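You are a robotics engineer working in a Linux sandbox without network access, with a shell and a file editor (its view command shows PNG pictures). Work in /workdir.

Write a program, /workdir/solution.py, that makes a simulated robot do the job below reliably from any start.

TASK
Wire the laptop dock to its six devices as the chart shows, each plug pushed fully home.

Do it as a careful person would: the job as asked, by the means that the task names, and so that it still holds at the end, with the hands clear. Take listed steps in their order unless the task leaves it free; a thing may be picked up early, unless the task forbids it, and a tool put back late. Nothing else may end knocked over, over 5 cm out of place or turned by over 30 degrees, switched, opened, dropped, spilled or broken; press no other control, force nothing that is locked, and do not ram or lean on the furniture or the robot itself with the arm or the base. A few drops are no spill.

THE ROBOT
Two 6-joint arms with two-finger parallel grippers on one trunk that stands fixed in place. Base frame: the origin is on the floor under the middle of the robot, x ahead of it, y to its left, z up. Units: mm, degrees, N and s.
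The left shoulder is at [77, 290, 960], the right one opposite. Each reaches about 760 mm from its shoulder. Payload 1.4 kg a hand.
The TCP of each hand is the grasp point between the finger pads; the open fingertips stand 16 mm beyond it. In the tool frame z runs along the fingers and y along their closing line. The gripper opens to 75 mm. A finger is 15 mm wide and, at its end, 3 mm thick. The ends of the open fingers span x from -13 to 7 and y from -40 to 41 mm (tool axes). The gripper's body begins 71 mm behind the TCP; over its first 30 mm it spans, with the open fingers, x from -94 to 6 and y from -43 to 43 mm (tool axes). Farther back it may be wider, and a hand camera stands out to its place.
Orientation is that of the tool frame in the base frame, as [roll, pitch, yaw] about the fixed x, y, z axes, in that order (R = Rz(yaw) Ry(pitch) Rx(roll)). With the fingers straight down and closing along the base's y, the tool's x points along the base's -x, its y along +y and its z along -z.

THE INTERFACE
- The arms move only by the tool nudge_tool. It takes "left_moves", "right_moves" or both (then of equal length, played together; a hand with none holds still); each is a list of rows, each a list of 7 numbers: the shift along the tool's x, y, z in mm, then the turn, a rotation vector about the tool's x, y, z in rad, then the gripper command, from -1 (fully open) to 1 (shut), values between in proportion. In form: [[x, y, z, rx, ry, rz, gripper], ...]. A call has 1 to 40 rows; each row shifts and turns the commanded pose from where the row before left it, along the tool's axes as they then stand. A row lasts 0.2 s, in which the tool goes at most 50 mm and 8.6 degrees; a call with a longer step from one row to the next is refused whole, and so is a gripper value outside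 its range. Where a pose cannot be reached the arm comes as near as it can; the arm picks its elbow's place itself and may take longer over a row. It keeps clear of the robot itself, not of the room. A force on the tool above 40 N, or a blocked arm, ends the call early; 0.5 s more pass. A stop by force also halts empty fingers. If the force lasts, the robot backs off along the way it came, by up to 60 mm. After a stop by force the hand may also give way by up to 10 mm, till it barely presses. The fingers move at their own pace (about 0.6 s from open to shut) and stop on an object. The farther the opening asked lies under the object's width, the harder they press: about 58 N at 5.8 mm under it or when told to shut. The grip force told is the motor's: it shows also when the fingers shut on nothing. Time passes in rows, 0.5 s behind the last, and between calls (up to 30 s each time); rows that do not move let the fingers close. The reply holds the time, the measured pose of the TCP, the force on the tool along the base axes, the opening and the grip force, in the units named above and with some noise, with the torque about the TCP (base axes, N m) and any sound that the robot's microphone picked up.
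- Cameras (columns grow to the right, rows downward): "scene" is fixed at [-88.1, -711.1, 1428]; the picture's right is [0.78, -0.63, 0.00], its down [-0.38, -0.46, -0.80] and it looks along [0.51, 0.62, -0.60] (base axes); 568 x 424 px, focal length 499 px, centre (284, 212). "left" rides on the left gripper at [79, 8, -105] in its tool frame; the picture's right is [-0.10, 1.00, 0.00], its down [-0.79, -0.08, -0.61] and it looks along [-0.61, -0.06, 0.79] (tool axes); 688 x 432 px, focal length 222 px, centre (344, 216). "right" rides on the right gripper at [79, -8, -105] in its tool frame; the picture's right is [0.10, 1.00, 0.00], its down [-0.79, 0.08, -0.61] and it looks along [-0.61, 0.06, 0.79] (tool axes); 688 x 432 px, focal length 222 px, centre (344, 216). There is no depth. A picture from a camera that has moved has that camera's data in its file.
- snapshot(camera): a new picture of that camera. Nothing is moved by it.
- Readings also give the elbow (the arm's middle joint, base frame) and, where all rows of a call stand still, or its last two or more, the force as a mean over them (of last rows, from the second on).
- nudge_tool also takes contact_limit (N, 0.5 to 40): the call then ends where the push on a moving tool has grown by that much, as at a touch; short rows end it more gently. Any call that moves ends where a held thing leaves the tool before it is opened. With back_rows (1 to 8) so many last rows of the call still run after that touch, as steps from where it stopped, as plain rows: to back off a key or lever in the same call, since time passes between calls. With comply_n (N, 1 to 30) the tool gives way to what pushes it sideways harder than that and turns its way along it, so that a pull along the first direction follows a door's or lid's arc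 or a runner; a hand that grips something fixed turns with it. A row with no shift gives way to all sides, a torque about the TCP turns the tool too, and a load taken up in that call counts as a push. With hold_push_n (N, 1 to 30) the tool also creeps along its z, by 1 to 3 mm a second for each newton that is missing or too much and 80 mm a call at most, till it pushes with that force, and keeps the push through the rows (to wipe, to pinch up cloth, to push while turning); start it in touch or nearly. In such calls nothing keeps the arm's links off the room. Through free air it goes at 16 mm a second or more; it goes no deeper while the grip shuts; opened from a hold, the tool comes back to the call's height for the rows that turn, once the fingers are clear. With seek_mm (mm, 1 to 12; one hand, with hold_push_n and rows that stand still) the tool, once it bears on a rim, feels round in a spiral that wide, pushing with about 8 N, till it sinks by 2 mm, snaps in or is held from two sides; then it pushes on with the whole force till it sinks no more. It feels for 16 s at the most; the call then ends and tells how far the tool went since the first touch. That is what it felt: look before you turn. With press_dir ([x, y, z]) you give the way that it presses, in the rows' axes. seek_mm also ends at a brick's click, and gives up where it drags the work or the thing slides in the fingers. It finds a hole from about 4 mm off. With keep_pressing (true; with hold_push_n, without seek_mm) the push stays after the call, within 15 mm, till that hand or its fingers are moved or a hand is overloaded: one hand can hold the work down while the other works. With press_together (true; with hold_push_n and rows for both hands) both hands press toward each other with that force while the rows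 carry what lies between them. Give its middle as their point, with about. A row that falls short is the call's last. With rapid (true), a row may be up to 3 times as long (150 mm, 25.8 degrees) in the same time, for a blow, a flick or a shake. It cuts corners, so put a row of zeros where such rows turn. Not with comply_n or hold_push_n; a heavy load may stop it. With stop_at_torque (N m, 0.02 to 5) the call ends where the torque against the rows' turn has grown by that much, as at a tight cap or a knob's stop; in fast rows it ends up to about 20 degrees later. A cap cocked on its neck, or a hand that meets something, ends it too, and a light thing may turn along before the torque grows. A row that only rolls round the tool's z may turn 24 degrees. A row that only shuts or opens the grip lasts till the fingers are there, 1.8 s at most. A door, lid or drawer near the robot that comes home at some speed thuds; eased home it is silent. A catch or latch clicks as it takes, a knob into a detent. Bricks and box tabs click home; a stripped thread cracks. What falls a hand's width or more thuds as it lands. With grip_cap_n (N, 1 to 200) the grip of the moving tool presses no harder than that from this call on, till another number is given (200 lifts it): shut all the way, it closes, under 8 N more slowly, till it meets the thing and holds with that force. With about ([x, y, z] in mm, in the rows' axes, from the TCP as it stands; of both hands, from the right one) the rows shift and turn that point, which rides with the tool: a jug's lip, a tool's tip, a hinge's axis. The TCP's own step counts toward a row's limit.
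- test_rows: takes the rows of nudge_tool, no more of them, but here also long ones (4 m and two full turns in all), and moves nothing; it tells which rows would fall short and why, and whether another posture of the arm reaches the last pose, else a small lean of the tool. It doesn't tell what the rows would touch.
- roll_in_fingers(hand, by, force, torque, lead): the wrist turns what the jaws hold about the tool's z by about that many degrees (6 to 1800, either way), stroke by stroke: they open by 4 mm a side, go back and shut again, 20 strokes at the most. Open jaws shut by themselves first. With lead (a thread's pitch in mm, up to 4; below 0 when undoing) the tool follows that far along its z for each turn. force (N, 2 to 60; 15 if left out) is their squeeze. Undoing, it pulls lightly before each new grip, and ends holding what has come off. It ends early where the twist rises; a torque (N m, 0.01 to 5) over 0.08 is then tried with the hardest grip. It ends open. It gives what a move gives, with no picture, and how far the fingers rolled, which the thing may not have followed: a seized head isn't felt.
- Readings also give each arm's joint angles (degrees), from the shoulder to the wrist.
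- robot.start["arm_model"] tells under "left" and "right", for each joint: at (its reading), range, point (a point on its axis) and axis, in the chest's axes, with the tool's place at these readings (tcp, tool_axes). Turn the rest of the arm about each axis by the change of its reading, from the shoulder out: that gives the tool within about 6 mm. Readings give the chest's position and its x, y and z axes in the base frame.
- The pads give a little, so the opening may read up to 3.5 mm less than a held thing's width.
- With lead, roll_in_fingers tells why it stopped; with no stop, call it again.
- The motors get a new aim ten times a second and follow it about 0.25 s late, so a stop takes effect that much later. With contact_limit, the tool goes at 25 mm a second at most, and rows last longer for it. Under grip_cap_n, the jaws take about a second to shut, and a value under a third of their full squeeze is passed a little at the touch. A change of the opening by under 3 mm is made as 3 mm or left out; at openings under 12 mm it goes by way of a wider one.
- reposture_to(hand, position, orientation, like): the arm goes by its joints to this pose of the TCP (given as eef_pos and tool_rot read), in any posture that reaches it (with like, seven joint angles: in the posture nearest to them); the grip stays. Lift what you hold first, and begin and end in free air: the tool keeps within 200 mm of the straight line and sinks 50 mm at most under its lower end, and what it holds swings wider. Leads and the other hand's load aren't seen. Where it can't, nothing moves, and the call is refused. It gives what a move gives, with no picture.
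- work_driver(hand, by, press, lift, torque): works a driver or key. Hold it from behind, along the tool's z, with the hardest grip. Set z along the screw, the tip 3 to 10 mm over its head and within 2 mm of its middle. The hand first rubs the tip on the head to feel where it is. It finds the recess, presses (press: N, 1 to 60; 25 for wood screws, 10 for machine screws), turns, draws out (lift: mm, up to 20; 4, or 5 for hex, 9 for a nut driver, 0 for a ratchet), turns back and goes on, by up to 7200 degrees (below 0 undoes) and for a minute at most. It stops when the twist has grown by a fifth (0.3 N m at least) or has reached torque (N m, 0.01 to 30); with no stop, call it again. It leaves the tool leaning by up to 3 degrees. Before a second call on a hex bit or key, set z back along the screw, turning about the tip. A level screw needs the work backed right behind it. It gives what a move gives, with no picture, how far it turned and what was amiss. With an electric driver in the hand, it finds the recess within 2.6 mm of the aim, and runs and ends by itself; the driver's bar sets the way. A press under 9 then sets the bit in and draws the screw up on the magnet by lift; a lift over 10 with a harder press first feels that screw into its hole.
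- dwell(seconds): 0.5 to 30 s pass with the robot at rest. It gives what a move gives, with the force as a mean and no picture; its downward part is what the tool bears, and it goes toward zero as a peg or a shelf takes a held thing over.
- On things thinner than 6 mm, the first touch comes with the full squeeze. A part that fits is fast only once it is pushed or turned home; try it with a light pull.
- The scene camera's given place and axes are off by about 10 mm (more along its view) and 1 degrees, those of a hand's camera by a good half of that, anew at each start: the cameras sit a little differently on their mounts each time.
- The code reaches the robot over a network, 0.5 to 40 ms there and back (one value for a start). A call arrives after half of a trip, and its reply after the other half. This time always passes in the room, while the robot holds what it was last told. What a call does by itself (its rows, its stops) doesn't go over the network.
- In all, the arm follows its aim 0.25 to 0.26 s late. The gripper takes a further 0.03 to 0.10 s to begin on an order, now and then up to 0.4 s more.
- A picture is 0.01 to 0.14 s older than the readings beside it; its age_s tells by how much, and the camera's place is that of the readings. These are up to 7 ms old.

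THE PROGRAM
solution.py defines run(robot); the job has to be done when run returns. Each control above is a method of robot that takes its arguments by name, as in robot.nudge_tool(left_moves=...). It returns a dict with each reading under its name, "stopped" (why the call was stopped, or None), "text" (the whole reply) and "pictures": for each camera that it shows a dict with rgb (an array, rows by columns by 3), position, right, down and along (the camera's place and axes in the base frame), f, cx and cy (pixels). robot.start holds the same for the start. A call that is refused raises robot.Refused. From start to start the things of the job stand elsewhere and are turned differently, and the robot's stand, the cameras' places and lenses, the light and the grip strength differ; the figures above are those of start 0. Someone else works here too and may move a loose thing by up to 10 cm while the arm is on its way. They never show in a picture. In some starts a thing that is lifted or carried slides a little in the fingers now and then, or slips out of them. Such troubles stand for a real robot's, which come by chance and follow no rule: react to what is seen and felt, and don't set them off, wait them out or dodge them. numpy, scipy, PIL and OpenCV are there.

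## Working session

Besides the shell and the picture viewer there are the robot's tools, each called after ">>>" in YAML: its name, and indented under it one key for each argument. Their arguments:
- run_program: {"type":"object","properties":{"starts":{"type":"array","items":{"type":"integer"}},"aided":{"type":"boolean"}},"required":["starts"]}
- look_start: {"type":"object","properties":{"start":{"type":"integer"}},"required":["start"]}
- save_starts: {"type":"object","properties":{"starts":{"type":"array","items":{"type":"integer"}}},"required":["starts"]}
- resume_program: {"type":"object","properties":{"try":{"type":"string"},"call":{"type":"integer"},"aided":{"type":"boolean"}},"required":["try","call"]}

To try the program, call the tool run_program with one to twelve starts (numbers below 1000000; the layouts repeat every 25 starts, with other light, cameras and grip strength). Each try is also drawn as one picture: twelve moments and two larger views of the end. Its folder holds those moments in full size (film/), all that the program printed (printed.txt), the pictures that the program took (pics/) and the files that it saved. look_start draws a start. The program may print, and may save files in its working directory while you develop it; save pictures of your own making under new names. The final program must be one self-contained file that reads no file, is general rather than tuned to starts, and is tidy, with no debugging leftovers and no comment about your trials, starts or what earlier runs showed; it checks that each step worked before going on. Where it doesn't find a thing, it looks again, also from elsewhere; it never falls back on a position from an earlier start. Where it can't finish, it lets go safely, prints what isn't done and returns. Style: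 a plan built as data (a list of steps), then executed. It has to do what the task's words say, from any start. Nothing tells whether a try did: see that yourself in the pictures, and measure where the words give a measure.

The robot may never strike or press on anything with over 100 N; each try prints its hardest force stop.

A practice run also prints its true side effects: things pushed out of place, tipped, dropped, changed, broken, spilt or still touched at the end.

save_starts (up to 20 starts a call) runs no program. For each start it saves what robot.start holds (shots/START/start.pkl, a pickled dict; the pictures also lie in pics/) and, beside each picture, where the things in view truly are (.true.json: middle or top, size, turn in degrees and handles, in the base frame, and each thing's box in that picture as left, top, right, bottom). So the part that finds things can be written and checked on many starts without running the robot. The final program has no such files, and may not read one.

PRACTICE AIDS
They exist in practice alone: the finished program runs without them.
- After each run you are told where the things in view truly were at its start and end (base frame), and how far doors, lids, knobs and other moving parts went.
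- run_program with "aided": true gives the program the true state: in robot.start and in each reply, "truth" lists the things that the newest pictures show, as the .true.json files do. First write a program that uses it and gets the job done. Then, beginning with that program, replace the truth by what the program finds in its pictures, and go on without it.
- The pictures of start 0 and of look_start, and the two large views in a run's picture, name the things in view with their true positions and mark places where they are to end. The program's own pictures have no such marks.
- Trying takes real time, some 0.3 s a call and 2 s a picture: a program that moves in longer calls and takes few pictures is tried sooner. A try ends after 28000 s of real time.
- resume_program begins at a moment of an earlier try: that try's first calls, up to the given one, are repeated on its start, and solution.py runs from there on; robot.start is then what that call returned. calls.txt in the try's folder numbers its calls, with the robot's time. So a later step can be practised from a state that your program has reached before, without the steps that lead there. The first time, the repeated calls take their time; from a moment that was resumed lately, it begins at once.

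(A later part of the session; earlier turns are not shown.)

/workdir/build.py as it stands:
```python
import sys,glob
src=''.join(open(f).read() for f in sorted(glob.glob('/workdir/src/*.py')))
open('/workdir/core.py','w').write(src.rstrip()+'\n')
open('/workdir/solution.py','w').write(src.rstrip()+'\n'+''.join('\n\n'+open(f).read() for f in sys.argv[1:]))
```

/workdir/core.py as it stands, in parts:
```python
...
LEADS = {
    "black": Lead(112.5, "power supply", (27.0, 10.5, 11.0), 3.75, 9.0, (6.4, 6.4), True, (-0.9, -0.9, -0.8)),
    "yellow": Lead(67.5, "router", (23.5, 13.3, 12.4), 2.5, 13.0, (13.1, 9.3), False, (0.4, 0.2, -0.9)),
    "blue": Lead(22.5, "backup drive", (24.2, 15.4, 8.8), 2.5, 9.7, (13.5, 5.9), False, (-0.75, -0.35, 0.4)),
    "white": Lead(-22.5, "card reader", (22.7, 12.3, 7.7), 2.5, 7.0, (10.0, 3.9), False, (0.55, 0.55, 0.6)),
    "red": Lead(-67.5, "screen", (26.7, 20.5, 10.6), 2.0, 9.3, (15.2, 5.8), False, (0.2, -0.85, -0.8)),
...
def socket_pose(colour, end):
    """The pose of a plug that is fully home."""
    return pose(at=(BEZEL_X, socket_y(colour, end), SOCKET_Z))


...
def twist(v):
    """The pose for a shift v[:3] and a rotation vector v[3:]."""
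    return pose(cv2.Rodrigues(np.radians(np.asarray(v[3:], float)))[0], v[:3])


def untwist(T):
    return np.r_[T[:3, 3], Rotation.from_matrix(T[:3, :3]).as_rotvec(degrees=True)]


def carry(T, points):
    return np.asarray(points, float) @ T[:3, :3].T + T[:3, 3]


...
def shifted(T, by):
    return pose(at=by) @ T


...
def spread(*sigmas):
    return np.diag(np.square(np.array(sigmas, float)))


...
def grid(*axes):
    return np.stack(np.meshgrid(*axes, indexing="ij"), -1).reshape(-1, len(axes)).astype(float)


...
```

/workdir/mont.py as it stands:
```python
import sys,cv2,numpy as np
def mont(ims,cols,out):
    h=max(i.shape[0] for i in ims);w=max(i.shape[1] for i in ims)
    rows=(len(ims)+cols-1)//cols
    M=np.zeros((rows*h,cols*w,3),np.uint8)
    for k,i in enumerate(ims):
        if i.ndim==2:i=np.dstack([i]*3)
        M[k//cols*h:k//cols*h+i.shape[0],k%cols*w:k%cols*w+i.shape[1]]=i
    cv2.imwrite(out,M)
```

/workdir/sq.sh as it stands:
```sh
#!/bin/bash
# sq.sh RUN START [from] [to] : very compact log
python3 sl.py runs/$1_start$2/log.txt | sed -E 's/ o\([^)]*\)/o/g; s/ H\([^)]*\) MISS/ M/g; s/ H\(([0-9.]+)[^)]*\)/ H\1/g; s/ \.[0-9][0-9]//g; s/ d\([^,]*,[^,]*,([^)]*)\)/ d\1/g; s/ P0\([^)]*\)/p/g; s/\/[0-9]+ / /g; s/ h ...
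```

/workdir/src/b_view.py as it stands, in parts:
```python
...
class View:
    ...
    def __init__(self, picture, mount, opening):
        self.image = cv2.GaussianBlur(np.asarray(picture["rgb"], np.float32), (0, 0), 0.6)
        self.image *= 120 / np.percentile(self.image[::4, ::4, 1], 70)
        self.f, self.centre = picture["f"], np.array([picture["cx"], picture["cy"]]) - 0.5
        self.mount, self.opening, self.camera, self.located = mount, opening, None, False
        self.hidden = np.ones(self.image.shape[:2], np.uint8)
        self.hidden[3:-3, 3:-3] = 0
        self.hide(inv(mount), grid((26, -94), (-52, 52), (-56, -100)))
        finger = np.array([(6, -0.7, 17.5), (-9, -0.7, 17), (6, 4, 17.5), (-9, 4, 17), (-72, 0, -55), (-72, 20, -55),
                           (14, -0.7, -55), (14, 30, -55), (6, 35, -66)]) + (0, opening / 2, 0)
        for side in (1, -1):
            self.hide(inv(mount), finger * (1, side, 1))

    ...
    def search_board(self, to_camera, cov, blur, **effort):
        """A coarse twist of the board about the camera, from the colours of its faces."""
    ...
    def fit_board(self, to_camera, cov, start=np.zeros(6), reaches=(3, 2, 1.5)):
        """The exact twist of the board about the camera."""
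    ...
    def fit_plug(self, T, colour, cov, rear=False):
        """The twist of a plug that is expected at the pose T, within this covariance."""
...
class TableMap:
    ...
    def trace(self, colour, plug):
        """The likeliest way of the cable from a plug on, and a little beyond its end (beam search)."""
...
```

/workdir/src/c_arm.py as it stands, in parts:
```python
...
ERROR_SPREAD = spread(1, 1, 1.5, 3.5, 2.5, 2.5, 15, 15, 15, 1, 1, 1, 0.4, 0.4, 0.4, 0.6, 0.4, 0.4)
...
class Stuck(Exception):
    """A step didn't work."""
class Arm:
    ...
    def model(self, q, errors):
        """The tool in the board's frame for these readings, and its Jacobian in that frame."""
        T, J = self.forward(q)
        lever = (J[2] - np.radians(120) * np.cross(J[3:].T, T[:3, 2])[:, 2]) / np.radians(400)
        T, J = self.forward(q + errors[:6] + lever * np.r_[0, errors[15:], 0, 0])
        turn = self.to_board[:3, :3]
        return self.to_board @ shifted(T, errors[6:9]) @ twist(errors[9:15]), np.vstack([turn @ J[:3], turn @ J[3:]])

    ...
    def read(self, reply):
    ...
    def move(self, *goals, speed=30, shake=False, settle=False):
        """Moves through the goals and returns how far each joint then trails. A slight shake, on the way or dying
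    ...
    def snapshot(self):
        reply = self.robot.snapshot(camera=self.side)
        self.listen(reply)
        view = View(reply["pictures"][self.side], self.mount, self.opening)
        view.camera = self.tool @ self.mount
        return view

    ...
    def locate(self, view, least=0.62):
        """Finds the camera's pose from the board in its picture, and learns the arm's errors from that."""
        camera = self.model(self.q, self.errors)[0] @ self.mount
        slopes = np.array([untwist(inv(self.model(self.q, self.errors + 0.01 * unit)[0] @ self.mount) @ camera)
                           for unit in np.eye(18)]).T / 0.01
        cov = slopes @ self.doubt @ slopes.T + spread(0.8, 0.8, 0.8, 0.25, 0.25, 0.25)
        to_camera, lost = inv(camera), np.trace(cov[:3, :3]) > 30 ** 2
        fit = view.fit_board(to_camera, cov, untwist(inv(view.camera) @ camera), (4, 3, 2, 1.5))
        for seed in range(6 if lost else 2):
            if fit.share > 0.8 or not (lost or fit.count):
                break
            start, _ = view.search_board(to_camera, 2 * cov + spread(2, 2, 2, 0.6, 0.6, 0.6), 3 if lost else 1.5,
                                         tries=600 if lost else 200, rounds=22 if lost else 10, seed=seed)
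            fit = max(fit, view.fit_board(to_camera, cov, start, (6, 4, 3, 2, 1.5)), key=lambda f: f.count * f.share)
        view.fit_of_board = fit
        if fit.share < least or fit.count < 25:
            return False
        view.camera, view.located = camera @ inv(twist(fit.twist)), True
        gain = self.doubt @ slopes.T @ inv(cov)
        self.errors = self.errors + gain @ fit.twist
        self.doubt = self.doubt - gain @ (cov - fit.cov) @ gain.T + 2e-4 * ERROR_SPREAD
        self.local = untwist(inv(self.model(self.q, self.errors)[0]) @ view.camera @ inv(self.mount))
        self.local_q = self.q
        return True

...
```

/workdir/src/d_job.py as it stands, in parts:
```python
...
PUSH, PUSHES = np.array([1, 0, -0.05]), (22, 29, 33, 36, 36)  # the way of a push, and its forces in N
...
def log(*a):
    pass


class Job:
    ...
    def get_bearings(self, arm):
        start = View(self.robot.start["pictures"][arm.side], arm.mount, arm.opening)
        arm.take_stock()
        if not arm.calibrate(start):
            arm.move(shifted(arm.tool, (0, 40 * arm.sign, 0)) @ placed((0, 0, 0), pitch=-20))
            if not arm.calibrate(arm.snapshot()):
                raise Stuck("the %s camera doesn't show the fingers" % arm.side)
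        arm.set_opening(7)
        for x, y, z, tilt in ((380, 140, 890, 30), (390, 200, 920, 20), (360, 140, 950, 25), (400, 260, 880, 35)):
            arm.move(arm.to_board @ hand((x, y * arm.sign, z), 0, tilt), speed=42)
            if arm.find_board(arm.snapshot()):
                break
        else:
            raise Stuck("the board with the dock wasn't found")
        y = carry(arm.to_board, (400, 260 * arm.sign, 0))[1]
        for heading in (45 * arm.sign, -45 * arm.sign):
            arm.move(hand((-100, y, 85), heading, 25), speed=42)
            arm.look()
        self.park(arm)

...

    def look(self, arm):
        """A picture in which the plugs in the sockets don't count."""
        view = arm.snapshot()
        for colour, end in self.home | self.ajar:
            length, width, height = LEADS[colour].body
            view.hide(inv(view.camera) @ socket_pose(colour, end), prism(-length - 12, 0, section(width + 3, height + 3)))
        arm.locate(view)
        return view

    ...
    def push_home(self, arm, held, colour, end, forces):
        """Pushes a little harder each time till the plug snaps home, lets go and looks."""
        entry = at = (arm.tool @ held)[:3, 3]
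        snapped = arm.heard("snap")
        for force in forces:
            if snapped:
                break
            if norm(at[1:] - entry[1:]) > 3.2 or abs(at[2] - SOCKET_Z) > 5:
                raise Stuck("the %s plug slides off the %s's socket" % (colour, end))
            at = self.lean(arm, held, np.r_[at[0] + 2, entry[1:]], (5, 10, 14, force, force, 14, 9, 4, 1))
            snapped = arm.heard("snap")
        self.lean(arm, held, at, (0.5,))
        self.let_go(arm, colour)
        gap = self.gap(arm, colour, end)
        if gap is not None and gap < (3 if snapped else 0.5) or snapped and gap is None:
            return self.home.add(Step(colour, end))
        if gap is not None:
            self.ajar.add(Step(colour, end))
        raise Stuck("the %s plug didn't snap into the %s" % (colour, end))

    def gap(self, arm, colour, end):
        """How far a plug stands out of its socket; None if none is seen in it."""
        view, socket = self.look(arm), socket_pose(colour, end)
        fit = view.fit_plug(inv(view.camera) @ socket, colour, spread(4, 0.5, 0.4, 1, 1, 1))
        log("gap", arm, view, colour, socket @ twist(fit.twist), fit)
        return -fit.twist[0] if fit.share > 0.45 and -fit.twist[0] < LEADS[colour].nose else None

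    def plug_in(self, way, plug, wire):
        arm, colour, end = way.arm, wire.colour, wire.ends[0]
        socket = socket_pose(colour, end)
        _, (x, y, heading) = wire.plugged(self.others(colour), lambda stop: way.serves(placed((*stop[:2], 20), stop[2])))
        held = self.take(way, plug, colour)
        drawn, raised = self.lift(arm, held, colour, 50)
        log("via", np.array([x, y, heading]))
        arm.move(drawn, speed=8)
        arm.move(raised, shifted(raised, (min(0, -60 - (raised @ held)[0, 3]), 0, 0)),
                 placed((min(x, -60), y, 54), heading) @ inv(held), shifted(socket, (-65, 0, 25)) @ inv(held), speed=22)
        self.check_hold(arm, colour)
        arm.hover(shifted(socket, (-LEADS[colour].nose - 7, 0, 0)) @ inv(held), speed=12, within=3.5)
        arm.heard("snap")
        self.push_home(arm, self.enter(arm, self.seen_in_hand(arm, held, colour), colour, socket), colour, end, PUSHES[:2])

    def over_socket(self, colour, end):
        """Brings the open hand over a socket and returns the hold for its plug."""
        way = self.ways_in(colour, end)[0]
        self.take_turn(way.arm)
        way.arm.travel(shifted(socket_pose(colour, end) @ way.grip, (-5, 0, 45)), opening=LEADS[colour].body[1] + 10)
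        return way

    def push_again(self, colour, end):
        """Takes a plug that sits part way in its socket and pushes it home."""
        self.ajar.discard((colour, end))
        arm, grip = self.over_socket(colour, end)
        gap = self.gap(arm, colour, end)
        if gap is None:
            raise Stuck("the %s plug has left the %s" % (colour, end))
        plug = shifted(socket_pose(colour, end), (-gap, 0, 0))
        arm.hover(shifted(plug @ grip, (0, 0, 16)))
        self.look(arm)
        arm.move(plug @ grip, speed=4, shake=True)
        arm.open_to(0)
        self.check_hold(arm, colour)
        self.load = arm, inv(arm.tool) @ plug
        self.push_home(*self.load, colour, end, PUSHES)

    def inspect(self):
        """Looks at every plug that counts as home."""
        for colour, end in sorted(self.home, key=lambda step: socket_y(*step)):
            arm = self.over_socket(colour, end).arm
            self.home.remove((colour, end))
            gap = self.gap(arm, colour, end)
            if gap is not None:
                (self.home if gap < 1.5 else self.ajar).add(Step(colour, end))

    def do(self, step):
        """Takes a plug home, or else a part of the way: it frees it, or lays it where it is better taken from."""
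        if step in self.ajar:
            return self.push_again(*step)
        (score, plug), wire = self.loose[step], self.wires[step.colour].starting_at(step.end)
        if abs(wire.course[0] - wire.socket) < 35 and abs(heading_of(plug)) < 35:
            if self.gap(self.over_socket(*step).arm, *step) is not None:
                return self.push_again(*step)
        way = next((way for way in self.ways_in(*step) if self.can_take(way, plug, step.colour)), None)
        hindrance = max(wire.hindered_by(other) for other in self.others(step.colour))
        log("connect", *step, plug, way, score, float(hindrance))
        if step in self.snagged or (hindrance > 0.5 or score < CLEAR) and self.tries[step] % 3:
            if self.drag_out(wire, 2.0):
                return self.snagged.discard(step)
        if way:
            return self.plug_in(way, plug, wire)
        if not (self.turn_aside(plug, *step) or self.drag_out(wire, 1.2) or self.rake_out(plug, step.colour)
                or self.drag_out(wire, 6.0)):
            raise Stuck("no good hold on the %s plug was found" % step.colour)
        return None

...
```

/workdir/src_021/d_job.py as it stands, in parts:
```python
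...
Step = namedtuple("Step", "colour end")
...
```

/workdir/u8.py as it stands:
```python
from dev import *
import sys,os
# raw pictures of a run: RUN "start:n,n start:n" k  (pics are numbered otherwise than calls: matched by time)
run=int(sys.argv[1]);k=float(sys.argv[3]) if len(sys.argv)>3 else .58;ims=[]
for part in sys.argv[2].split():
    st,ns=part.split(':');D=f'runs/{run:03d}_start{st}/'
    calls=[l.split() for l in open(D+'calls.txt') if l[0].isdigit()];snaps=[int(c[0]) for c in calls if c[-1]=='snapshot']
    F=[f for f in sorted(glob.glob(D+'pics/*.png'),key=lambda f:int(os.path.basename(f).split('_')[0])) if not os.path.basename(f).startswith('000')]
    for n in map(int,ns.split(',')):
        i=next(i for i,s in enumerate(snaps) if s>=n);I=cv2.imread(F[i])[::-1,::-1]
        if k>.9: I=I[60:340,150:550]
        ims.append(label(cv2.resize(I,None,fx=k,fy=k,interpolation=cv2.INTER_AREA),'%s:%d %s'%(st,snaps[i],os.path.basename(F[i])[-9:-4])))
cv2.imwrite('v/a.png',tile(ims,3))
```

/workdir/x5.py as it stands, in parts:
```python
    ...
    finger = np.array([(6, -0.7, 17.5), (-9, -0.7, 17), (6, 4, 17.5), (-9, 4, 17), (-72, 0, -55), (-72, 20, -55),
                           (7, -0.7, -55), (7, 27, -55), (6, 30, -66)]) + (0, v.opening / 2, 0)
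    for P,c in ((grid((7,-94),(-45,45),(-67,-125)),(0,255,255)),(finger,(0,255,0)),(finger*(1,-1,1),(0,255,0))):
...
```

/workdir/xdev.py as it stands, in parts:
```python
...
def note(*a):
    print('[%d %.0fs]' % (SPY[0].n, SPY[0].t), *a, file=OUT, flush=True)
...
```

View /workdir/v/a.png

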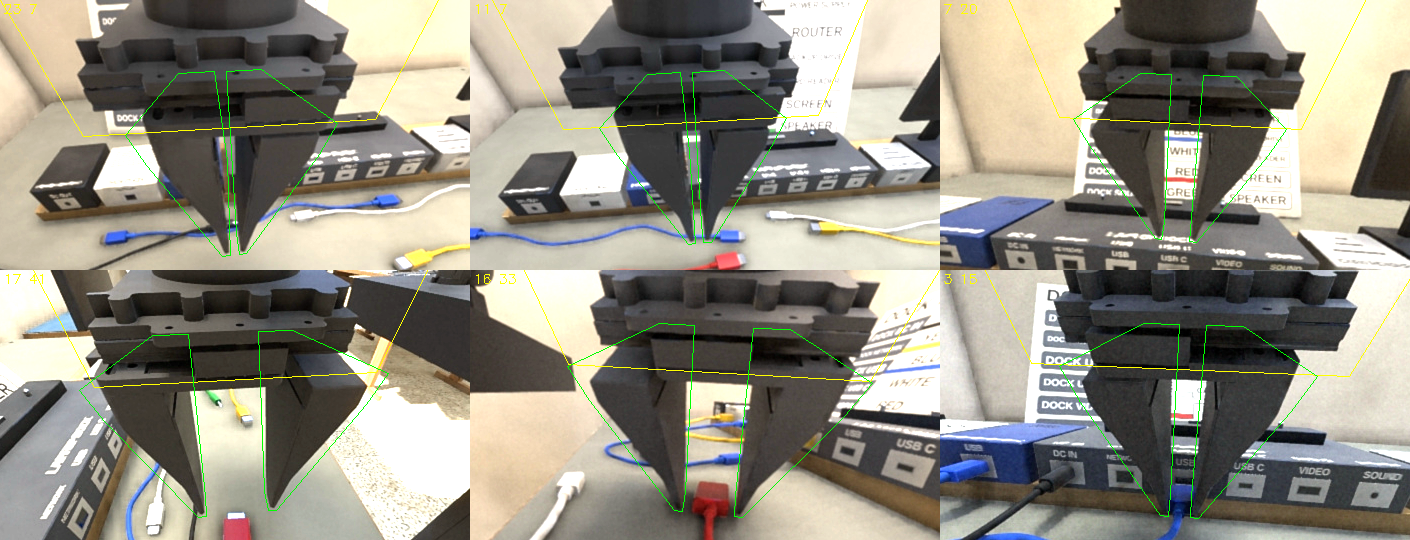

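```bash
cd /workdir && python3 - <<'E'
s=open('src/b_view.py').read()
s=s.replace("grid((26, -94), (-52, 52), (-56, -100))","grid((7, -94), (-45, 45), (-67, -110))")
s=s.replace("(14, -0.7, -55), (14, 30, -55), (6, 35, -66)","(7, -0.7, -55), (7, 27, -55), (6, 30, -66)")
open('src/b_view.py','w').write(s)
s=open('src/c_arm.py').read()
a=s.index("        cov = slopes @ self.doubt @ slopes.T + spread(0.8");b=s.index("        self.local = untwist(inv(self.model(self.q, self.errors)[0]) @ view.camera")
s=s[:a]+'''        to_camera, start, best = inv(camera), untwist(inv(view.camera) @ camera), (-1,)
        lost = np.trace(slopes[:3] @ self.doubt @ slopes[:3].T) > 30 ** 2
        for attempt, slack in enumerate([0] * 7 if lost else (0, 0, 0.1, 0.1)):  # what was learnt may be wrong
            doubt = self.doubt + slack * ERROR_SPREAD
            cov = slopes @ doubt @ slopes.T + spread(0.8, 0.8, 0.8, 0.25, 0.25, 0.25)
            if attempt:
                start, _ = view.search_board(to_camera, 2 * cov + spread(2, 2, 2, 0.6, 0.6, 0.6), 3 if lost else 1.5,
                                             tries=600 if lost else 200, rounds=22 if lost else 10, seed=attempt)
            fit = view.fit_board(to_camera, cov, start, (6, 4, 3, 2, 1.5)[attempt == 0:])
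            merit = fit.count * fit.share * (1 - 1.5 * slack) - 0.5 * fit.twist @ inv(cov) @ fit.twist
            best = max(best, (max(merit, 0), fit, doubt, cov), key=lambda option: option[0])
            if fit.share > 0.8 or not (lost or fit.count):
                break
        merit, fit, doubt, cov = best
        view.fit_of_board = fit
        if fit.share < least or merit < 18:
            return False
        view.camera, view.located = camera @ inv(twist(fit.twist)), True
        gain = doubt @ slopes.T @ inv(cov)
        self.errors = self.errors + gain @ fit.twist
        self.doubt = doubt - gain @ (cov - fit.cov) @ gain.T + 2e-4 * ERROR_SPREAD
'''+s[b:]
open('src/c_arm.py','w').write(s)
s=open('src/d_job.py').read()
s=s.replace("y = carry(arm.to_board, (400, 260 * arm.sign, 0))[1]\n","y = np.clip(carry(arm.to_board, (400, 260 * arm.sign, 0))[1], -280, 280)\n")
s=s.replace('''    def look(self, arm):
        """A picture in which the plugs in the sockets don't count."""
        view = arm.snapshot()
        for colour, end in self.home | self.ajar:''','''    def look(self, arm, *wanted):
        """A picture in which the plugs in the sockets don't count, but for those of the wanted steps."""
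        view = arm.snapshot()
        for colour, end in (self.home | self.ajar).difference(wanted):''')
a=s.index("    def gap(self");b=s.index("    def plug_in(")
s=s[:a]+'''    def gap(self, arm, colour, end):
        """How far a plug stands out of its socket; infinite if none is seen in it. Unless it is plainly home, the hand
        looks from two more places."""
        socket, tool, gaps = socket_pose(colour, end), arm.tool, []
        for aside in (0, 14, -14):
            if aside:
                arm.move(shifted(tool, (-8, aside, 5)))
            view = self.look(arm, (colour, end))
            fit = view.fit_plug(inv(view.camera) @ socket, colour, spread(4, 0.5, 0.4, 1, 1, 1))
            log("gap", arm, view, colour, socket @ twist(fit.twist), fit)
            gaps.append(-fit.twist[0] if fit.share > 0.42 and -fit.twist[0] < LEADS[colour].nose else np.inf)
            if view.located and gaps[0] < 0.8:
                break
        return np.median(gaps)

'''+s[b:]
s=s.replace('''        if gap is not None and gap < (3 if snapped else 0.5) or snapped and gap is None:
            return self.home.add(Step(colour, end))
        if gap is not None:
            self.ajar.add(Step(colour, end))
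''','''        if gap < (3 if snapped else 1.5 if forces == PUSHES else 0.5):
            return self.home.add(Step(colour, end))
        if gap < np.inf:
            self.ajar.add(Step(colour, end))
''')
s=s.replace('''        if gap is None:
            raise Stuck("the %s plug has left''','''        if gap == np.inf:
            raise Stuck("the %s plug has left''')
s=s.replace('''            arm = self.over_socket(colour, end).arm
            self.home.remove((colour, end))
            gap = self.gap(arm, colour, end)
            if gap is not None:
                (self.home if gap < 1.5 else self.ajar).add(Step(colour, end))
''','''            gap = self.gap(self.over_socket(colour, end).arm, colour, end)
            if gap > 1.5:
                self.home.remove((colour, end))
            if 1.5 < gap < np.inf:
                self.ajar.add(Step(colour, end))
''')
s=s.replace("if self.gap(self.over_socket(*step).arm, *step) is not None:","if self.gap(self.over_socket(*step).arm, *step) < np.inf:")
open('src/d_job.py','w').write(s)
E
python3 build.py xdev.py; ./sq.sh 026 3 1 99 210 | sed -E 's/o+ P13\([^)]*\)p? M/m/g' | cut -c1-190; ./sq.sh 026 7 1 99 250 | grep -n "stuck\|leant"
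```

```text
 S4 PLAN bla>d blu>V yel>V yel>d red>V blu>d whi>d gre>d red>d whi>V gre>V bla>V
[25 33s] black dock: @(-194,100,-125) N sc0.9 hi0.0 ASIDE(-90,100,-45) d1.3 s-0.40 S4
[47 71s] black dock: @(-90,94,-50) R sc1.1 hi0.0 d0.6 s-0.60 v-73 H0.76ooooo !snap P13(0.1) G(0.59 0.7) S4
[78 119s] blue backup drive: @(-78,361,102) N sc1.3 hi0.0 ASIDE(-60,349,60) d0. s-0.30 S4
[99 152s] blue backup drive: @(-62,352,72) L sc1.3 hi0.0 d0.6 s-0.60 v-63 H1.00ooooo P13(-6.2) P22(-5.2) !snap P29(-1.6) G(0.84 0.) S4
[133 206s] red screen: @(-140,32,-88) R sc1.3 hi0.0 d0.6 s-0.50 v-91 H0.97moooo P13(-5.) !snap P22(0.) G(0.98 0.4) S4
[169 264s] blue dock: @(-12,-22,-70) N sc1.1 hi0.0 DRAG(-29,30 by -36,17 c0.15) CAB(0.00) <stuck the fingers didn't close on the blue cable alone> S4
[189 298s] blue dock: @(-13,-24,-74) N sc1.1 hi0.0 DRAG(-28,29 by -35,20 c0.14) CAB(0.00) <stuck the fingers didn't close on the blue cable alone> S4
[209 332s] blue dock: @(-15,-23,-79) N sc1.0 hi0.0 DRAG(-30,30 by -36,17 c0.14) CAB(0.00) <stuck the fingers didn't close on the blue cable alone> S4
[227 362s] blue dock: @(-13,-22,-73) N sc0.7 hi0.0 DRAG(-33,29 by -38,14 c0.15) CAB(0.00) <stuck the fingers didn't close on the blue cable alone> S4
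[247 396s] blue dock: @(-12,-22,-72) N sc0.8 hi0.0 DRAG(-37,44 by -37,-16 c0.15) CAB(1.80) S4
[265 428s] yellow router: @(-110,-69,91) N sc1.0 hi1.0 DRAG(-115,-202 by -45,-106 c1.32) CAB(1.80) S4
[285 466s] yellow router: @(-131,-176,75) N sc1.1 hi1.0 DRAG(-157,-256 by -32,-68 c0.47) CAB(1.60) S4
[303 497s] yellow router: @(-168,-237,-164) N sc1.0 hi1.0 ASIDE(-190,-9,-90) d3.9 d0.4 s-0.30 S4
[332 542s] black power supply: @(-91,426,75) L sc1.1 hi0.0 d0.8 s-0.40 v-74 H0.96o P13(-3.4) !snap P22(0.2) G(0.97 0.5) S4
[360 584s] blue dock: @(-38,-31,-71) R sc1.2 hi0.0 d-0.5 s-0.60 v-55 H0.88o P13(-8.)p !snap P22(-3.6) G(0.85 0.1) S4
[388 626s] white dock: @(-93,-24,86) R sc1.3 hi0.0 d0.2 s-0.90 v-74 H1.00moooooo P13(-5.2)p !snap P22(-1.5) G(1.00 0.2) S4
[428 691s] red dock: @(-168,-53,69) R sc1.3 hi0.0 d1.1 s-0.50 v-101 H0.57oo P13(-5.)p P22(-3.4) !snapB P29(-0.8) G(0.97 0.1) S4
[461 739s] white card reader: @(-112,-356,-91) R sc1.3 hi0.8 DRAG(-114,-302 by -81,81 c0.75) CAB(2.10) S4
[479 774s] yellow dock: @(-93,-278,-61) R sc1.3 hi0.8 DRAG(-119,-230 by -32,-24 c0.40) CAB(1.80) S4
[497 803s] green dock: @(-60,-152,19) R sc1.3 hi0.2 d-0.3 s-1.00 v-63 H0.80oo P13(-3.6) !snap P22(0.9) G(0.69 0.1) S4
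[527 846s] green speaker: @(-162,-405,-73) R sc1.4 hi0.0 d0.6 s-1.00 v-98 H1.00oooo P13(-3.6) P22(-2.5) !snap P29(1.5) G(0.82 -0.3) S4
[559 896s] yellow router: @(-197,-26,-136) N sc1.3 hi0.0 ASIDE(-190,70,-120) d0.8 s0.00 S4
[582 929s] yellow router: @(-200,63,-150) L sc1.3 hi0.0 d12.6 d12.4 d12.5 <stuck the fingers didn't close on the yellow plug alone> !"left hand out of reach, approached as far as the arm can
[616 988s] yellow router: @(-200,62,-144) L sc1.3 hi0.0 DRAG(-152,82 by 19,35 c0.15) CAB(2.10) S4
[635 1025s] yellow router: @(-186,119,170) N sc1.3 hi0.0 ASIDE(-180,83,-120) d1.5 s-0.30 S4
[657 1056s] yellow router: @(-192,84,-156) L sc1.3 hi0.0 d0.5 s-0.30 v-109 H0.90mmmmmmoooooo P13(-11.7)p 
[749 1226s] white card reader: @(-148,-267,-100) R sc1.3 hi0.8 DRAG(-138,-212 by -40,1 c0.74) CAB(2.10) S4
[766 1256s] white card reader: @(-191,-263,-100) R sc1.3 hi0.0 d0.5 s-0.90 v-109 H1.00ooo P13(-5.4)p !snap P22(-1.5) G(1.00 0.4) S4
[798 1306s] yellow router: @(-52,268,2) L sc1.1 hi0.0 d-0.4 s0.00 v-60 H0.71o P13(-7.2)p P22(-7.8) P29(-7.6) G(0.96 -11.4) <stuck the yellow plug didn't snap into the router>
[819 1336s] yellow router: G(0.71 -11.5) P22(-1.9) !snap P29(1.) G(0.96 0.1) S4
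[840 1361s] yellow dock: @(-93,-40,-90) R sc0.8 hi1.0 DRAG(-87,38 by -16,73 c0.27) CAB(2.10) S4
[858 1392s] yellow dock: @(-115,33,-62) R sc1.3 hi0.0 d0.1 s-2.10 v-82 H1.00mmmmmmmoo P13(-12.4
[938 1521s] yellow dock: @(-99,69,-32) R sc1.3 hi0.0 d-0.4 s-2.10 v-76 H1.00mmmmmmmoooo P13(-1
[1021 1653s] yellow dock: @(-99,64,-32) R sc1.3 hi0.0 d-0.3 s-2.10 v-76 H1.00mmmmmmoooo P13(-12.9) P22(-12.9) P29(-1
[1090 1766s] yellow dock: G(0.21 -2.6) @(-7,55,-16) R sc0.9 hi0.3 d-0.7 s-2.10 v-44 H0.56mmmmmmmooo P13(-7.2)p 
[1162 1880s] yellow dock: @(-106,68,-32) R sc1.3 hi0.0 DRAG(-149,94 by -16,37 c0.14) CAB(1.30) S4
[1180 1908s] yellow dock: @(-138,86,-50) R sc1.3 hi0.0 d-0.2 s0.00 v-90 H1.00o P13(-4.4) !snap P22(0.3) G(0.77 -0.4) G(0.71 -0.) G(0.91 -0.2) G(1.00 0.5) G(0.84 0.2) G(0.94 0.1) G(0.98 0.2) 
[1225 1969s] end
11:[265 417s] white card reader: @(-9,-307,-62) N sc1.3 hi0.0 DRAG(-45,-246 by -58,48 c0.55) !the right forearm leant on something, up to 9 N !the right forearm leant on something, up to 10 N !the right forearm leant on something, up to 10 N !the right 
12:[284 450s] white card reader: @(-9,-307,-59) N sc1.3 hi0.0 DRAG(-52,-231 by -32,68 c0.51) !the right forearm leant on something, up to 11 N !the right forearm leant on something, up to 11 N !the right forearm leant on something, up to 10 N !the right
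13:[304 484s] white card reader: @(-8,-307,-58) N sc1.3 hi0.0 DRAG(-52,-231 by -39,10 c0.50) !the right forearm leant on something, up to 12 NB <stuck B; the commanded pose is now the measured one> S4
14:[321 509s] white card reader: @(-9,-306,-59) N sc1.3 hi0.0 DRAG(-45,-245 by -58,48 c0.51) !the right forearm leant on something, up to 16 NB <stuck B; the commanded pose is now the measured one> S4
15:[338 534s] white card reader: @(-8,-307,-56) N sc1.3 hi0.0 DRAG(-52,-231 by -39,11 c0.52) !the right forearm leant on something, up to 11 N !the right forearm leant on something, up to 11 N !the right forearm leant on something, up to 12 N !the right
21:[512 832s] blue dock: @(-119,-18,-102) L sc1.3 hi0.0 d-0.7 s-0.40 v-83 H0.77oooooo <stuck something keeps the blue plug off its socket> S4
26:[668 1099s] white card reader: @(-9,-308,-62) N sc1.2 hi1.0 DRAG(-58,-217 by -49,104 c0.62) !the right forearm leant on something, up to 24 NB <stuck B; the commanded pose is now the measured one> S4
```

```bash
cd /workdir && for s in 1 3 6 7 23; do grep -B4 "cable alone" runs/026_start$s/log.txt | grep "\] cable" | cut -c1-70 | sed "s/^/$s /"; done; grep -h "\] cable" runs/026_*/log.txt | awk '$NF>0.8{print $4}' | sort -n | uniq -c | tr -s ' \n' ' '; echo; awk -F'[][ ]' '$2>=265 && $2<=274' runs/026_start7/log.txt | cut -c1-170; grep -h "\] drag" runs/026_start6/log.txt | cut -c1-90
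```

```text
1 [31 47s] cable 4.00 [ 1.7 -2.8  4.1] 0.00
3 [177 282s] cable 2.00 [ 6.7  3.1 11.7] 0.00
3 [197 315s] cable 1.00 [-0.7 -0.1  3.1] 0.00
3 [215 345s] cable 2.00 [1.9 1.2 4.3] 0.00
3 [235 380s] cable 2.00 [3.6 2.1 6.9] 0.00
6 [30 46s] cable -3.00 [3.2 2.7 8.2] 0.00
6 [105 168s] cable -4.00 [ 4.7  3.5 11.7] 0.00
6 [150 238s] cable -4.00 [2.  2.2 6.3] 0.00
6 [202 319s] cable -4.00 [2.6 2.9 5.7] 0.00
7 [272 434s] cable 1.00 [18.7 -5.3 28. ] 0.00
7 [292 468s] cable 2.00 [19.8 -3.1 26.7] 0.00
7 [346 552s] cable 2.00 [18.3 -4.2 27.9] 0.00
23 [909 1319s] cable 1.00 [ 6.5 -4.4  3.2] 0.00
23 [964 1408s] cable 0.00 [-0.4 -2.6  4.1] 0.00
 1 -9.00 2 -4.00 2 -3.00 4 -2.00 6 -1.00 13 0.00 7 1.00 4 2.00 3 3.00 3 5.00 
[265 417s] survey ['0.95', '0.95', '0.92', '0.88']
[265 417s] plan whi>V red>V bla>d red>d blu>d blu>V bla>V
[265 417s] === STEP white card reader
[265 417s] connect white card reader (-9.0 -307.4 3.9 | r0.0 p0.0 y-62.0) None 1.38 0.00
[265 417s] drag (-44.7 -245.5 0.0 | r0.0 p0.0 y-64.9) [-57.6  48.1   0. ] 0.55
[267 423s] survey ['0.81']
[268 425s]    ! ['the right forearm leant on something, up to 9 N']
[268 425s] hover [13.3 -5.6 16. ] [ 0.3  0.8  0.7  0.2 -0.   0. ]
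[269 428s]    ! ['the right forearm leant on something, up to 10 N']
[269 428s] hover [15.1 -5.  14.2] [ 0.5  0.8  0.8  1.6 -0.   0. ]
[270 430s]    ! ['the right forearm leant on something, up to 10 N']
[270 430s] hover [14.3 -4.7 13.8] [ 0.7  0.8  0.8  2.5 -0.  -0. ]
[271 433s]    ! ['the right forearm leant on something, up to 21 N']
[272 434s]    ! ['the right forearm leant on something, up to 19 N']
[272 434s] cable 1.00 [18.7 -5.3 28. ] 0.00
[273 435s]    ! ['the right forearm leant on something, up to 18 N']
[274 436s]    ! ['the right forearm leant on something, up to 18 N']
[274 436s] stuck the fingers didn't close on the white cable alone
[25 34s] drag (-31.2 -43.3 0.0 | r0.0 p0.0 y69.9) [-114.5   10.2    0. ] 0.95
[97 150s] drag (-27.4 -28.9 0.0 | r0.0 p0.0 y75.6) [-10.  -38.7   0. ] 1.12
[144 225s] drag (-32.1 -44.3 0.0 | r0.0 p0.0 y71.5) [-12.7 -37.9   0. ] 1.15
[196 306s] drag (-33.4 -48.6 0.0 | r0.0 p0.0 y72.0) [-12.4 -38.    0. ] 1.44
[265 419s] drag (-88.7 -63.3 0.0 | r0.0 p0.0 y-74.0) [-115.   -2.    0.] 1.16
[418 661s] drag (-130.2 27.9 0.0 | r0.0 p0.0 y-102.9) [-24.  112.5   0. ] 0.28
[464 736s] drag (-141.6 18.2 0.0 | r0.0 p0.0 y111.6) [-32.1 -23.9   0. ] 0.13
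[514 818s] drag (-80.9 -170.3 0.0 | r0.0 p0.0 y-68.7) [-34.2 -20.8   0. ] 0.55
```

```bash
cd /workdir && cat > e18.py <<'E'
def experiment(robot):
    for cam in ('scene', 'left', 'right'):
        r = robot.snapshot(camera=cam)
    note(r['text'])
E
python3 build.py xdev.py e18.py
```

```text
(no output)
```

>>> resume_program:
  try: "026_start7"
  call: 271

```text
start 7: the program ran to its end; ended at 433 s after 3 calls; force stops 0; side effects: none; picture: runs/028_start7/film.png
truly, at the start (base frame, mm): black lead middle [340.0, 217.0, 743.0]; black plug middle [318.0, 403.0, 745.0], turned 7.0 degrees; black plug middle [361.0, 33.0, 745.0], turned -173.0 degrees; yellow lead middle [434.0, -343.0, 743.0]; yellow plug middle [429.0, -153.0, 746.0], turned 10.0 degrees; yellow plug middle [403.0, -529.0, 746.0], turned 168.0 degrees; blue lead middle [445.0, 87.0, 743.0]; blue plug middle [417.0, 271.0, 744.0], turned 9.0 degrees; blue plug middle [462.0, -98.0, 744.0], turned -179.0 degrees; white lead middle [494.0, -188.0, 743.0]; white plug middle [500.0, -1.0, 744.0], turned 1.0 degrees; white plug middle [486.0, -375.0, 744.0], turned 179.0 degrees; red lead middle [384.0, 137.0, 743.0]; red plug middle [393.0, 323.0, 745.0], turned -3.0 degrees; red plug middle [375.0, -49.0, 745.0], turned 177.0 degrees; green lead middle [330.0, -311.0, 743.0]
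truly, at the end (base frame, mm): black lead middle [340.0, 217.0, 743.0]; black plug middle [318.0, 403.0, 745.0], turned 7.0 degrees; black plug middle [361.0, 33.0, 745.0], turned -173.0 degrees; yellow lead middle [408.0, 94.0, 755.0]; yellow plug middle [499.0, 192.0, 771.0], turned -91.0 degrees; yellow plug middle [499.0, -13.0, 771.0], turned -90.0 degrees; blue lead middle [435.0, 85.0, 743.0]; blue plug middle [417.0, 271.0, 744.0], turned 9.0 degrees; blue plug middle [421.0, -99.0, 744.0], turned 169.0 degrees; white lead middle [429.0, -214.0, 749.0]; white plug middle [497.0, -103.0, 770.0], turned -90.0 degrees; white plug middle [491.0, -379.0, 744.0], turned -151.0 degrees; red lead middle [384.0, 137.0, 743.0]; red plug middle [393.0, 323.0, 745.0], turned -3.0 degrees; red plug middle [375.0, -49.0, 745.0], turned 177.0 degrees; green lead middle [418.0, -310.0, 757.0]
```

>>> resume_program:
  try: "026_start6"
  call: 29

```text
start 6: the program ran to its end; ended at 45 s after 3 calls; force stops 0; side effects: none; picture: runs/029_start6/film.png
truly, at the start (base frame, mm): black lead middle [418.0, 172.0, 748.0]; black plug middle [438.0, 356.0, 746.0], turned -5.0 degrees; black plug middle [406.0, -15.0, 745.0], turned 176.0 degrees; yellow lead middle [481.0, -270.0, 743.0]; yellow plug middle [490.0, -81.0, 746.0], turned -3.0 degrees; yellow plug middle [472.0, -460.0, 746.0], turned 177.0 degrees; blue lead middle [448.0, 114.0, 743.0]; blue plug middle [439.0, 302.0, 744.0], turned 3.0 degrees; blue plug middle [454.0, -72.0, 744.0], turned -178.0 degrees; white lead middle [447.0, -377.0, 743.0]; white plug middle [439.0, -190.0, 744.0], turned 3.0 degrees; white plug middle [459.0, -563.0, 744.0], turned -176.0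 degrees; red lead middle [396.0, 57.0, 743.0]; red plug middle [462.0, 230.0, 746.0], turned -22.0 degrees; red plug middle [333.0, -117.0, 745.0], turned 160.0 degrees; green lead middle [347.0, -331.0, 743.0]
truly, at the end (base frame, mm): black lead middle [418.0, 172.0, 748.0]; black plug middle [438.0, 356.0, 746.0], turned -5.0 degrees; black plug middle [406.0, -15.0, 745.0], turned 176.0 degrees; yellow lead middle [481.0, -270.0, 743.0]; yellow plug middle [490.0, -81.0, 746.0], turned -3.0 degrees; yellow plug middle [472.0, -460.0, 746.0], turned 177.0 degrees; blue lead middle [448.0, 114.0, 743.0]; blue plug middle [439.0, 302.0, 744.0], turned 3.0 degrees; blue plug middle [454.0, -72.0, 744.0], turned -178.0 degrees; white lead middle [447.0, -377.0, 743.0]; white plug middle [439.0, -190.0, 744.0], turned 3.0 degrees; white plug middle [459.0, -563.0, 744.0], turned -176.0 degrees; red lead middle [396.0, 57.0, 743.0]; red plug middle [462.0, 230.0, 746.0], turned -22.0 degrees; red plug middle [333.0, -117.0, 745.0], turned 160.0 degrees; green lead middle [347.0, -331.0, 743.0]
```

```bash
cd /workdir && grep -h "right_\(eef\|tool\|joint\|elbow\|ft\)" runs/028_start7/log.txt runs/029_start6/log.txt;grep -h "left_\(eef\|tool\|joint\|elbow\|ft\)" runs/029_start6/log.txt; ls runs/028_start7/pics | head; python3 - <<'E'
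from dev import *
ims=[]
for d in ('028_start7','029_start6'):
    F=sorted(glob.glob('runs/%s/pics/*.png'%d))
    s=cv2.imread([f for f in F if 'scene' in f][-1]);r=cv2.imread([f for f in F if 'right' in f][-1])[::-1,::-1]
    ims.append(np.hstack([s,r[:424]]))
cv2.imwrite('v/a.png',np.vstack(ims))
E
```

```text
313_scene.json
313_scene.png
314_left.json
314_left.png
315_right.json
315_right.png
```

View /workdir/v/a.png

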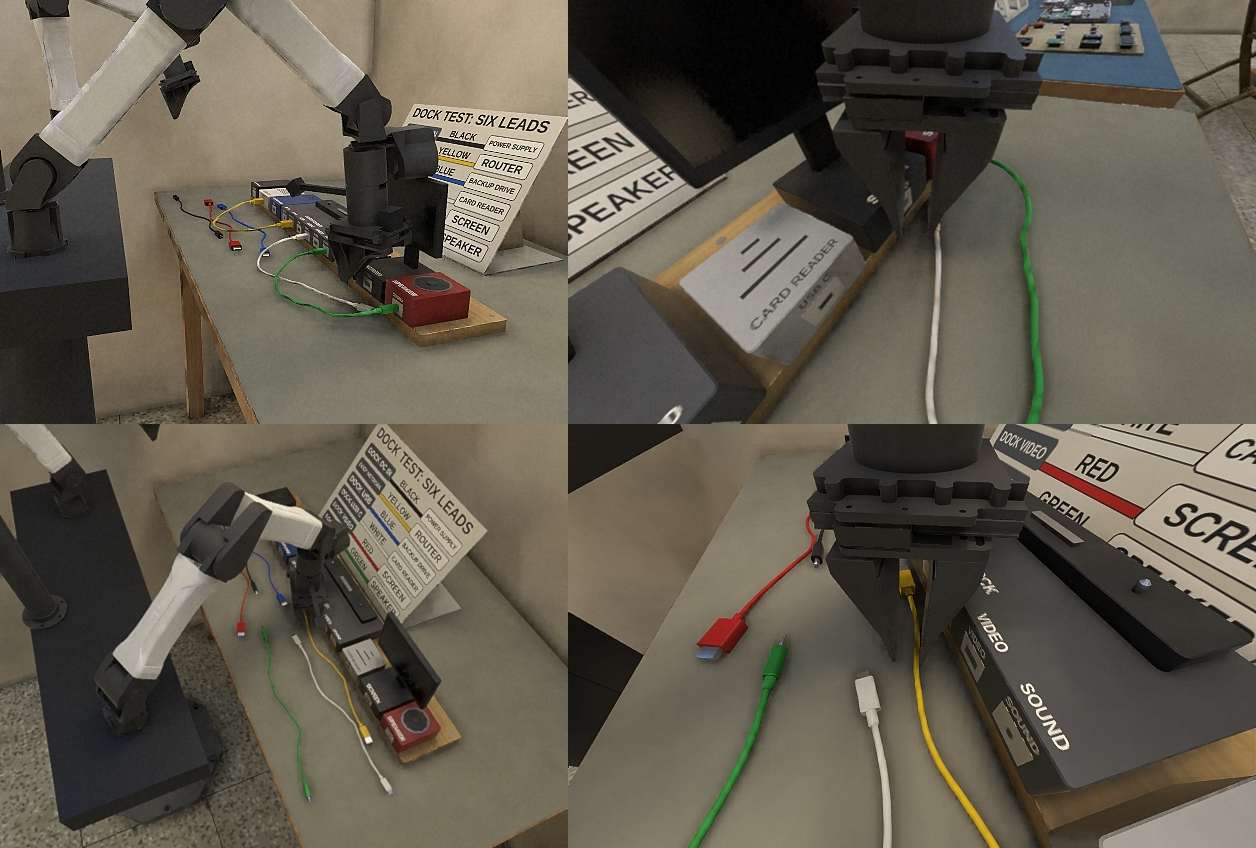

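```bash
cd /workdir && awk -F'[][ ]' '$2>=582 && $2<=606' runs/026_start3/log.txt | cut -c1-200 | grep -v "sight\|survey\|plan"; echo; awk -F'[][ ]' '$2>=519 && $2<=532' runs/026_start7/log.txt | cut -c1-130;  ./sq.sh 026 17 1 99 150 | grep -A1 stuck; python3 u8.py 26 "3:588,863,876 7:521,523,535" 0.62
```

```text
[582 929s] === STEP yellow router
[582 929s] connect yellow router (-200.4 62.9 6.2 | r0.0 p0.0 y-150.0) left (-21.5 -0.4 -6.2 | r0.0 p-30.0 y12.0) 1.32 0.00
[585 939s] hover [ 5.4 -2.6 -4.1] [ 0.1 -0.8  0.8 -1.6 -0.  -0.1]
[586 941s] hover [ 9.8 -7.8  2.7] [ 0.2 -0.8  0.8 -2.5 -0.1 -0.1]
[587 943s] hover [ 11.9 -12.9   5.5] [ 0.2 -0.8  0.8 -2.5 -0.1 -0.2]
[589 946s] down [-1.2 17.  12.6] [-4.   3.8  5.4]
[591 950s] hover [ 11.9 -11.3   4.8] [ 0.2 -0.8  0.8 -2.5 -0.1 -0.1]
[592 952s] hover [ 13.2 -12.2   5.2] [ 0.2 -0.8  0.8 -2.4 -0.1 -0.1]
[593 955s] hover [10.  -9.6  1.5] [ 0.3 -0.8  0.8 -2.1 -0.   0. ]
[595 958s] down [-2.4 15.8 12.4] [ 5.3 -3.1  5.8]
[597 961s] hover [ 8.6 -9.4 -0.6] [ 0.3 -0.8  0.8 -2.1 -0.   0. ]
[598 963s] hover [ 10.2 -10.4   4.5] [ 0.3 -0.8  0.8 -2.5 -0.   0. ]
[599 966s] hover [ 10.3 -12.7   2.1] [ 0.2 -0.8  0.8 -2.1 -0.1 -0.1]
[601 968s] down [-3.9 16.3 12.5] [-6.6  4.6  3.8]
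[602 970s] stuck the fingers didn't close on the yellow plug alone
[605 973s]    ! ["left hand out of reach, approached as far as the arm can: row 1 (row 1: the arm can't take that pose from this posture; short by 25.0 mm and 2.0 degrees)"]

[519 848s] down [ 1.8  1.3 -0.7] [-0.9  1.5  6. ]
[520 848s] sight blue (-118.3 -15.5 5.1 | r0.1 p0.5 y-102.5) share 1.00/68 d [-0.4  0.2 -0.1 -0.1  0.2 -0.1] board 0.86/69 [-0.1 -
[521 849s] shut -0.40
[521 849s] via [-83.9   8.3 -34.9]
[524 857s] hover [-1.2  0.5 -9.5] [ 0.6 -0.8  0.8 -1.2  0.8 -0.3]
[525 859s] hover [ -1.3  -0.3 -10.7] [ 0.6 -0.8  0.8 -1.3  0.9 -0.3]
[526 861s] hover [ -0.3  -0.1 -10.6] [ 0.6 -0.8  0.8 -1.4  0.8 -0.3]
[527 861s] hand blue (-17.9 22.0 20.1 | r0.7 p0.8 y-0.1) share 0.77/10 d [ 0.3 -0.1  2.4 -0.   0.   0. ] board 0.87/178 [ 0.1  0.7
[528 864s] offer [0. 0.] [ 0.2 -0.  -9.9] [6. 0. 0.]
[529 867s] offer [0. 0.] [ -0.1  -0.  -13.8] [4.2 0.  2.5]
[530 870s] offer [0. 0.] [  0.    2.  -14.6] [3.9 0.1 5. ]
[531 874s] offer [0. 0.] [ -0.4   1.1 -14.4] [ 4.  -1.9  7.5]
[532 878s] offer [0. 0.] [-1.7  0.4 -9.2] [ 3.6 -3.  10. ]
[197 309s] blue backup drive: @(-37,296,92) L sc1.1 hi0.0 d6.5 d1.3 s-13.80 d2.1 s-15.40 <stuck the fingers didn't close on the blue plug alone> S4
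[234 365s] black power supply: @(-216,143,110) N sc0.7 hi0.0 ASIDE(-140,131,45) d2.2 s-0.50 S4
[257 404s] black power supply: @(-151,137,127) N sc0.9 hi0.0 ASIDE(-80,185,60) d10.8 d11.1 d10.7 <stuck the fingers didn't close on the black plug alo
[287 451s] black power supply: @(-134,137,93) N sc0.9 hi0.0 DRAG(-125,83 by -40,3 c0.33) CAB(1.90) S4
--
[689 1122s] green speaker: @(-138,-274,-99) R sc1.3 hi0.0 d0.8 s-0.90 v-90 H1.00oooo P13(-4.) P22(-0.9) !B P29(0.2) G(0.89 -1.7) <stuck the green plug
[715 1164s] green speaker: G(0.59 -2.3) !snap P22(-0.4) G(0.67 -0.3) G(0.56 -0.3) G(0.97 -0.2) G(0.91 0.1) G(0.55 -0.4) G(0.94 -0.7) G(0.95 0.2) G(0.8
```

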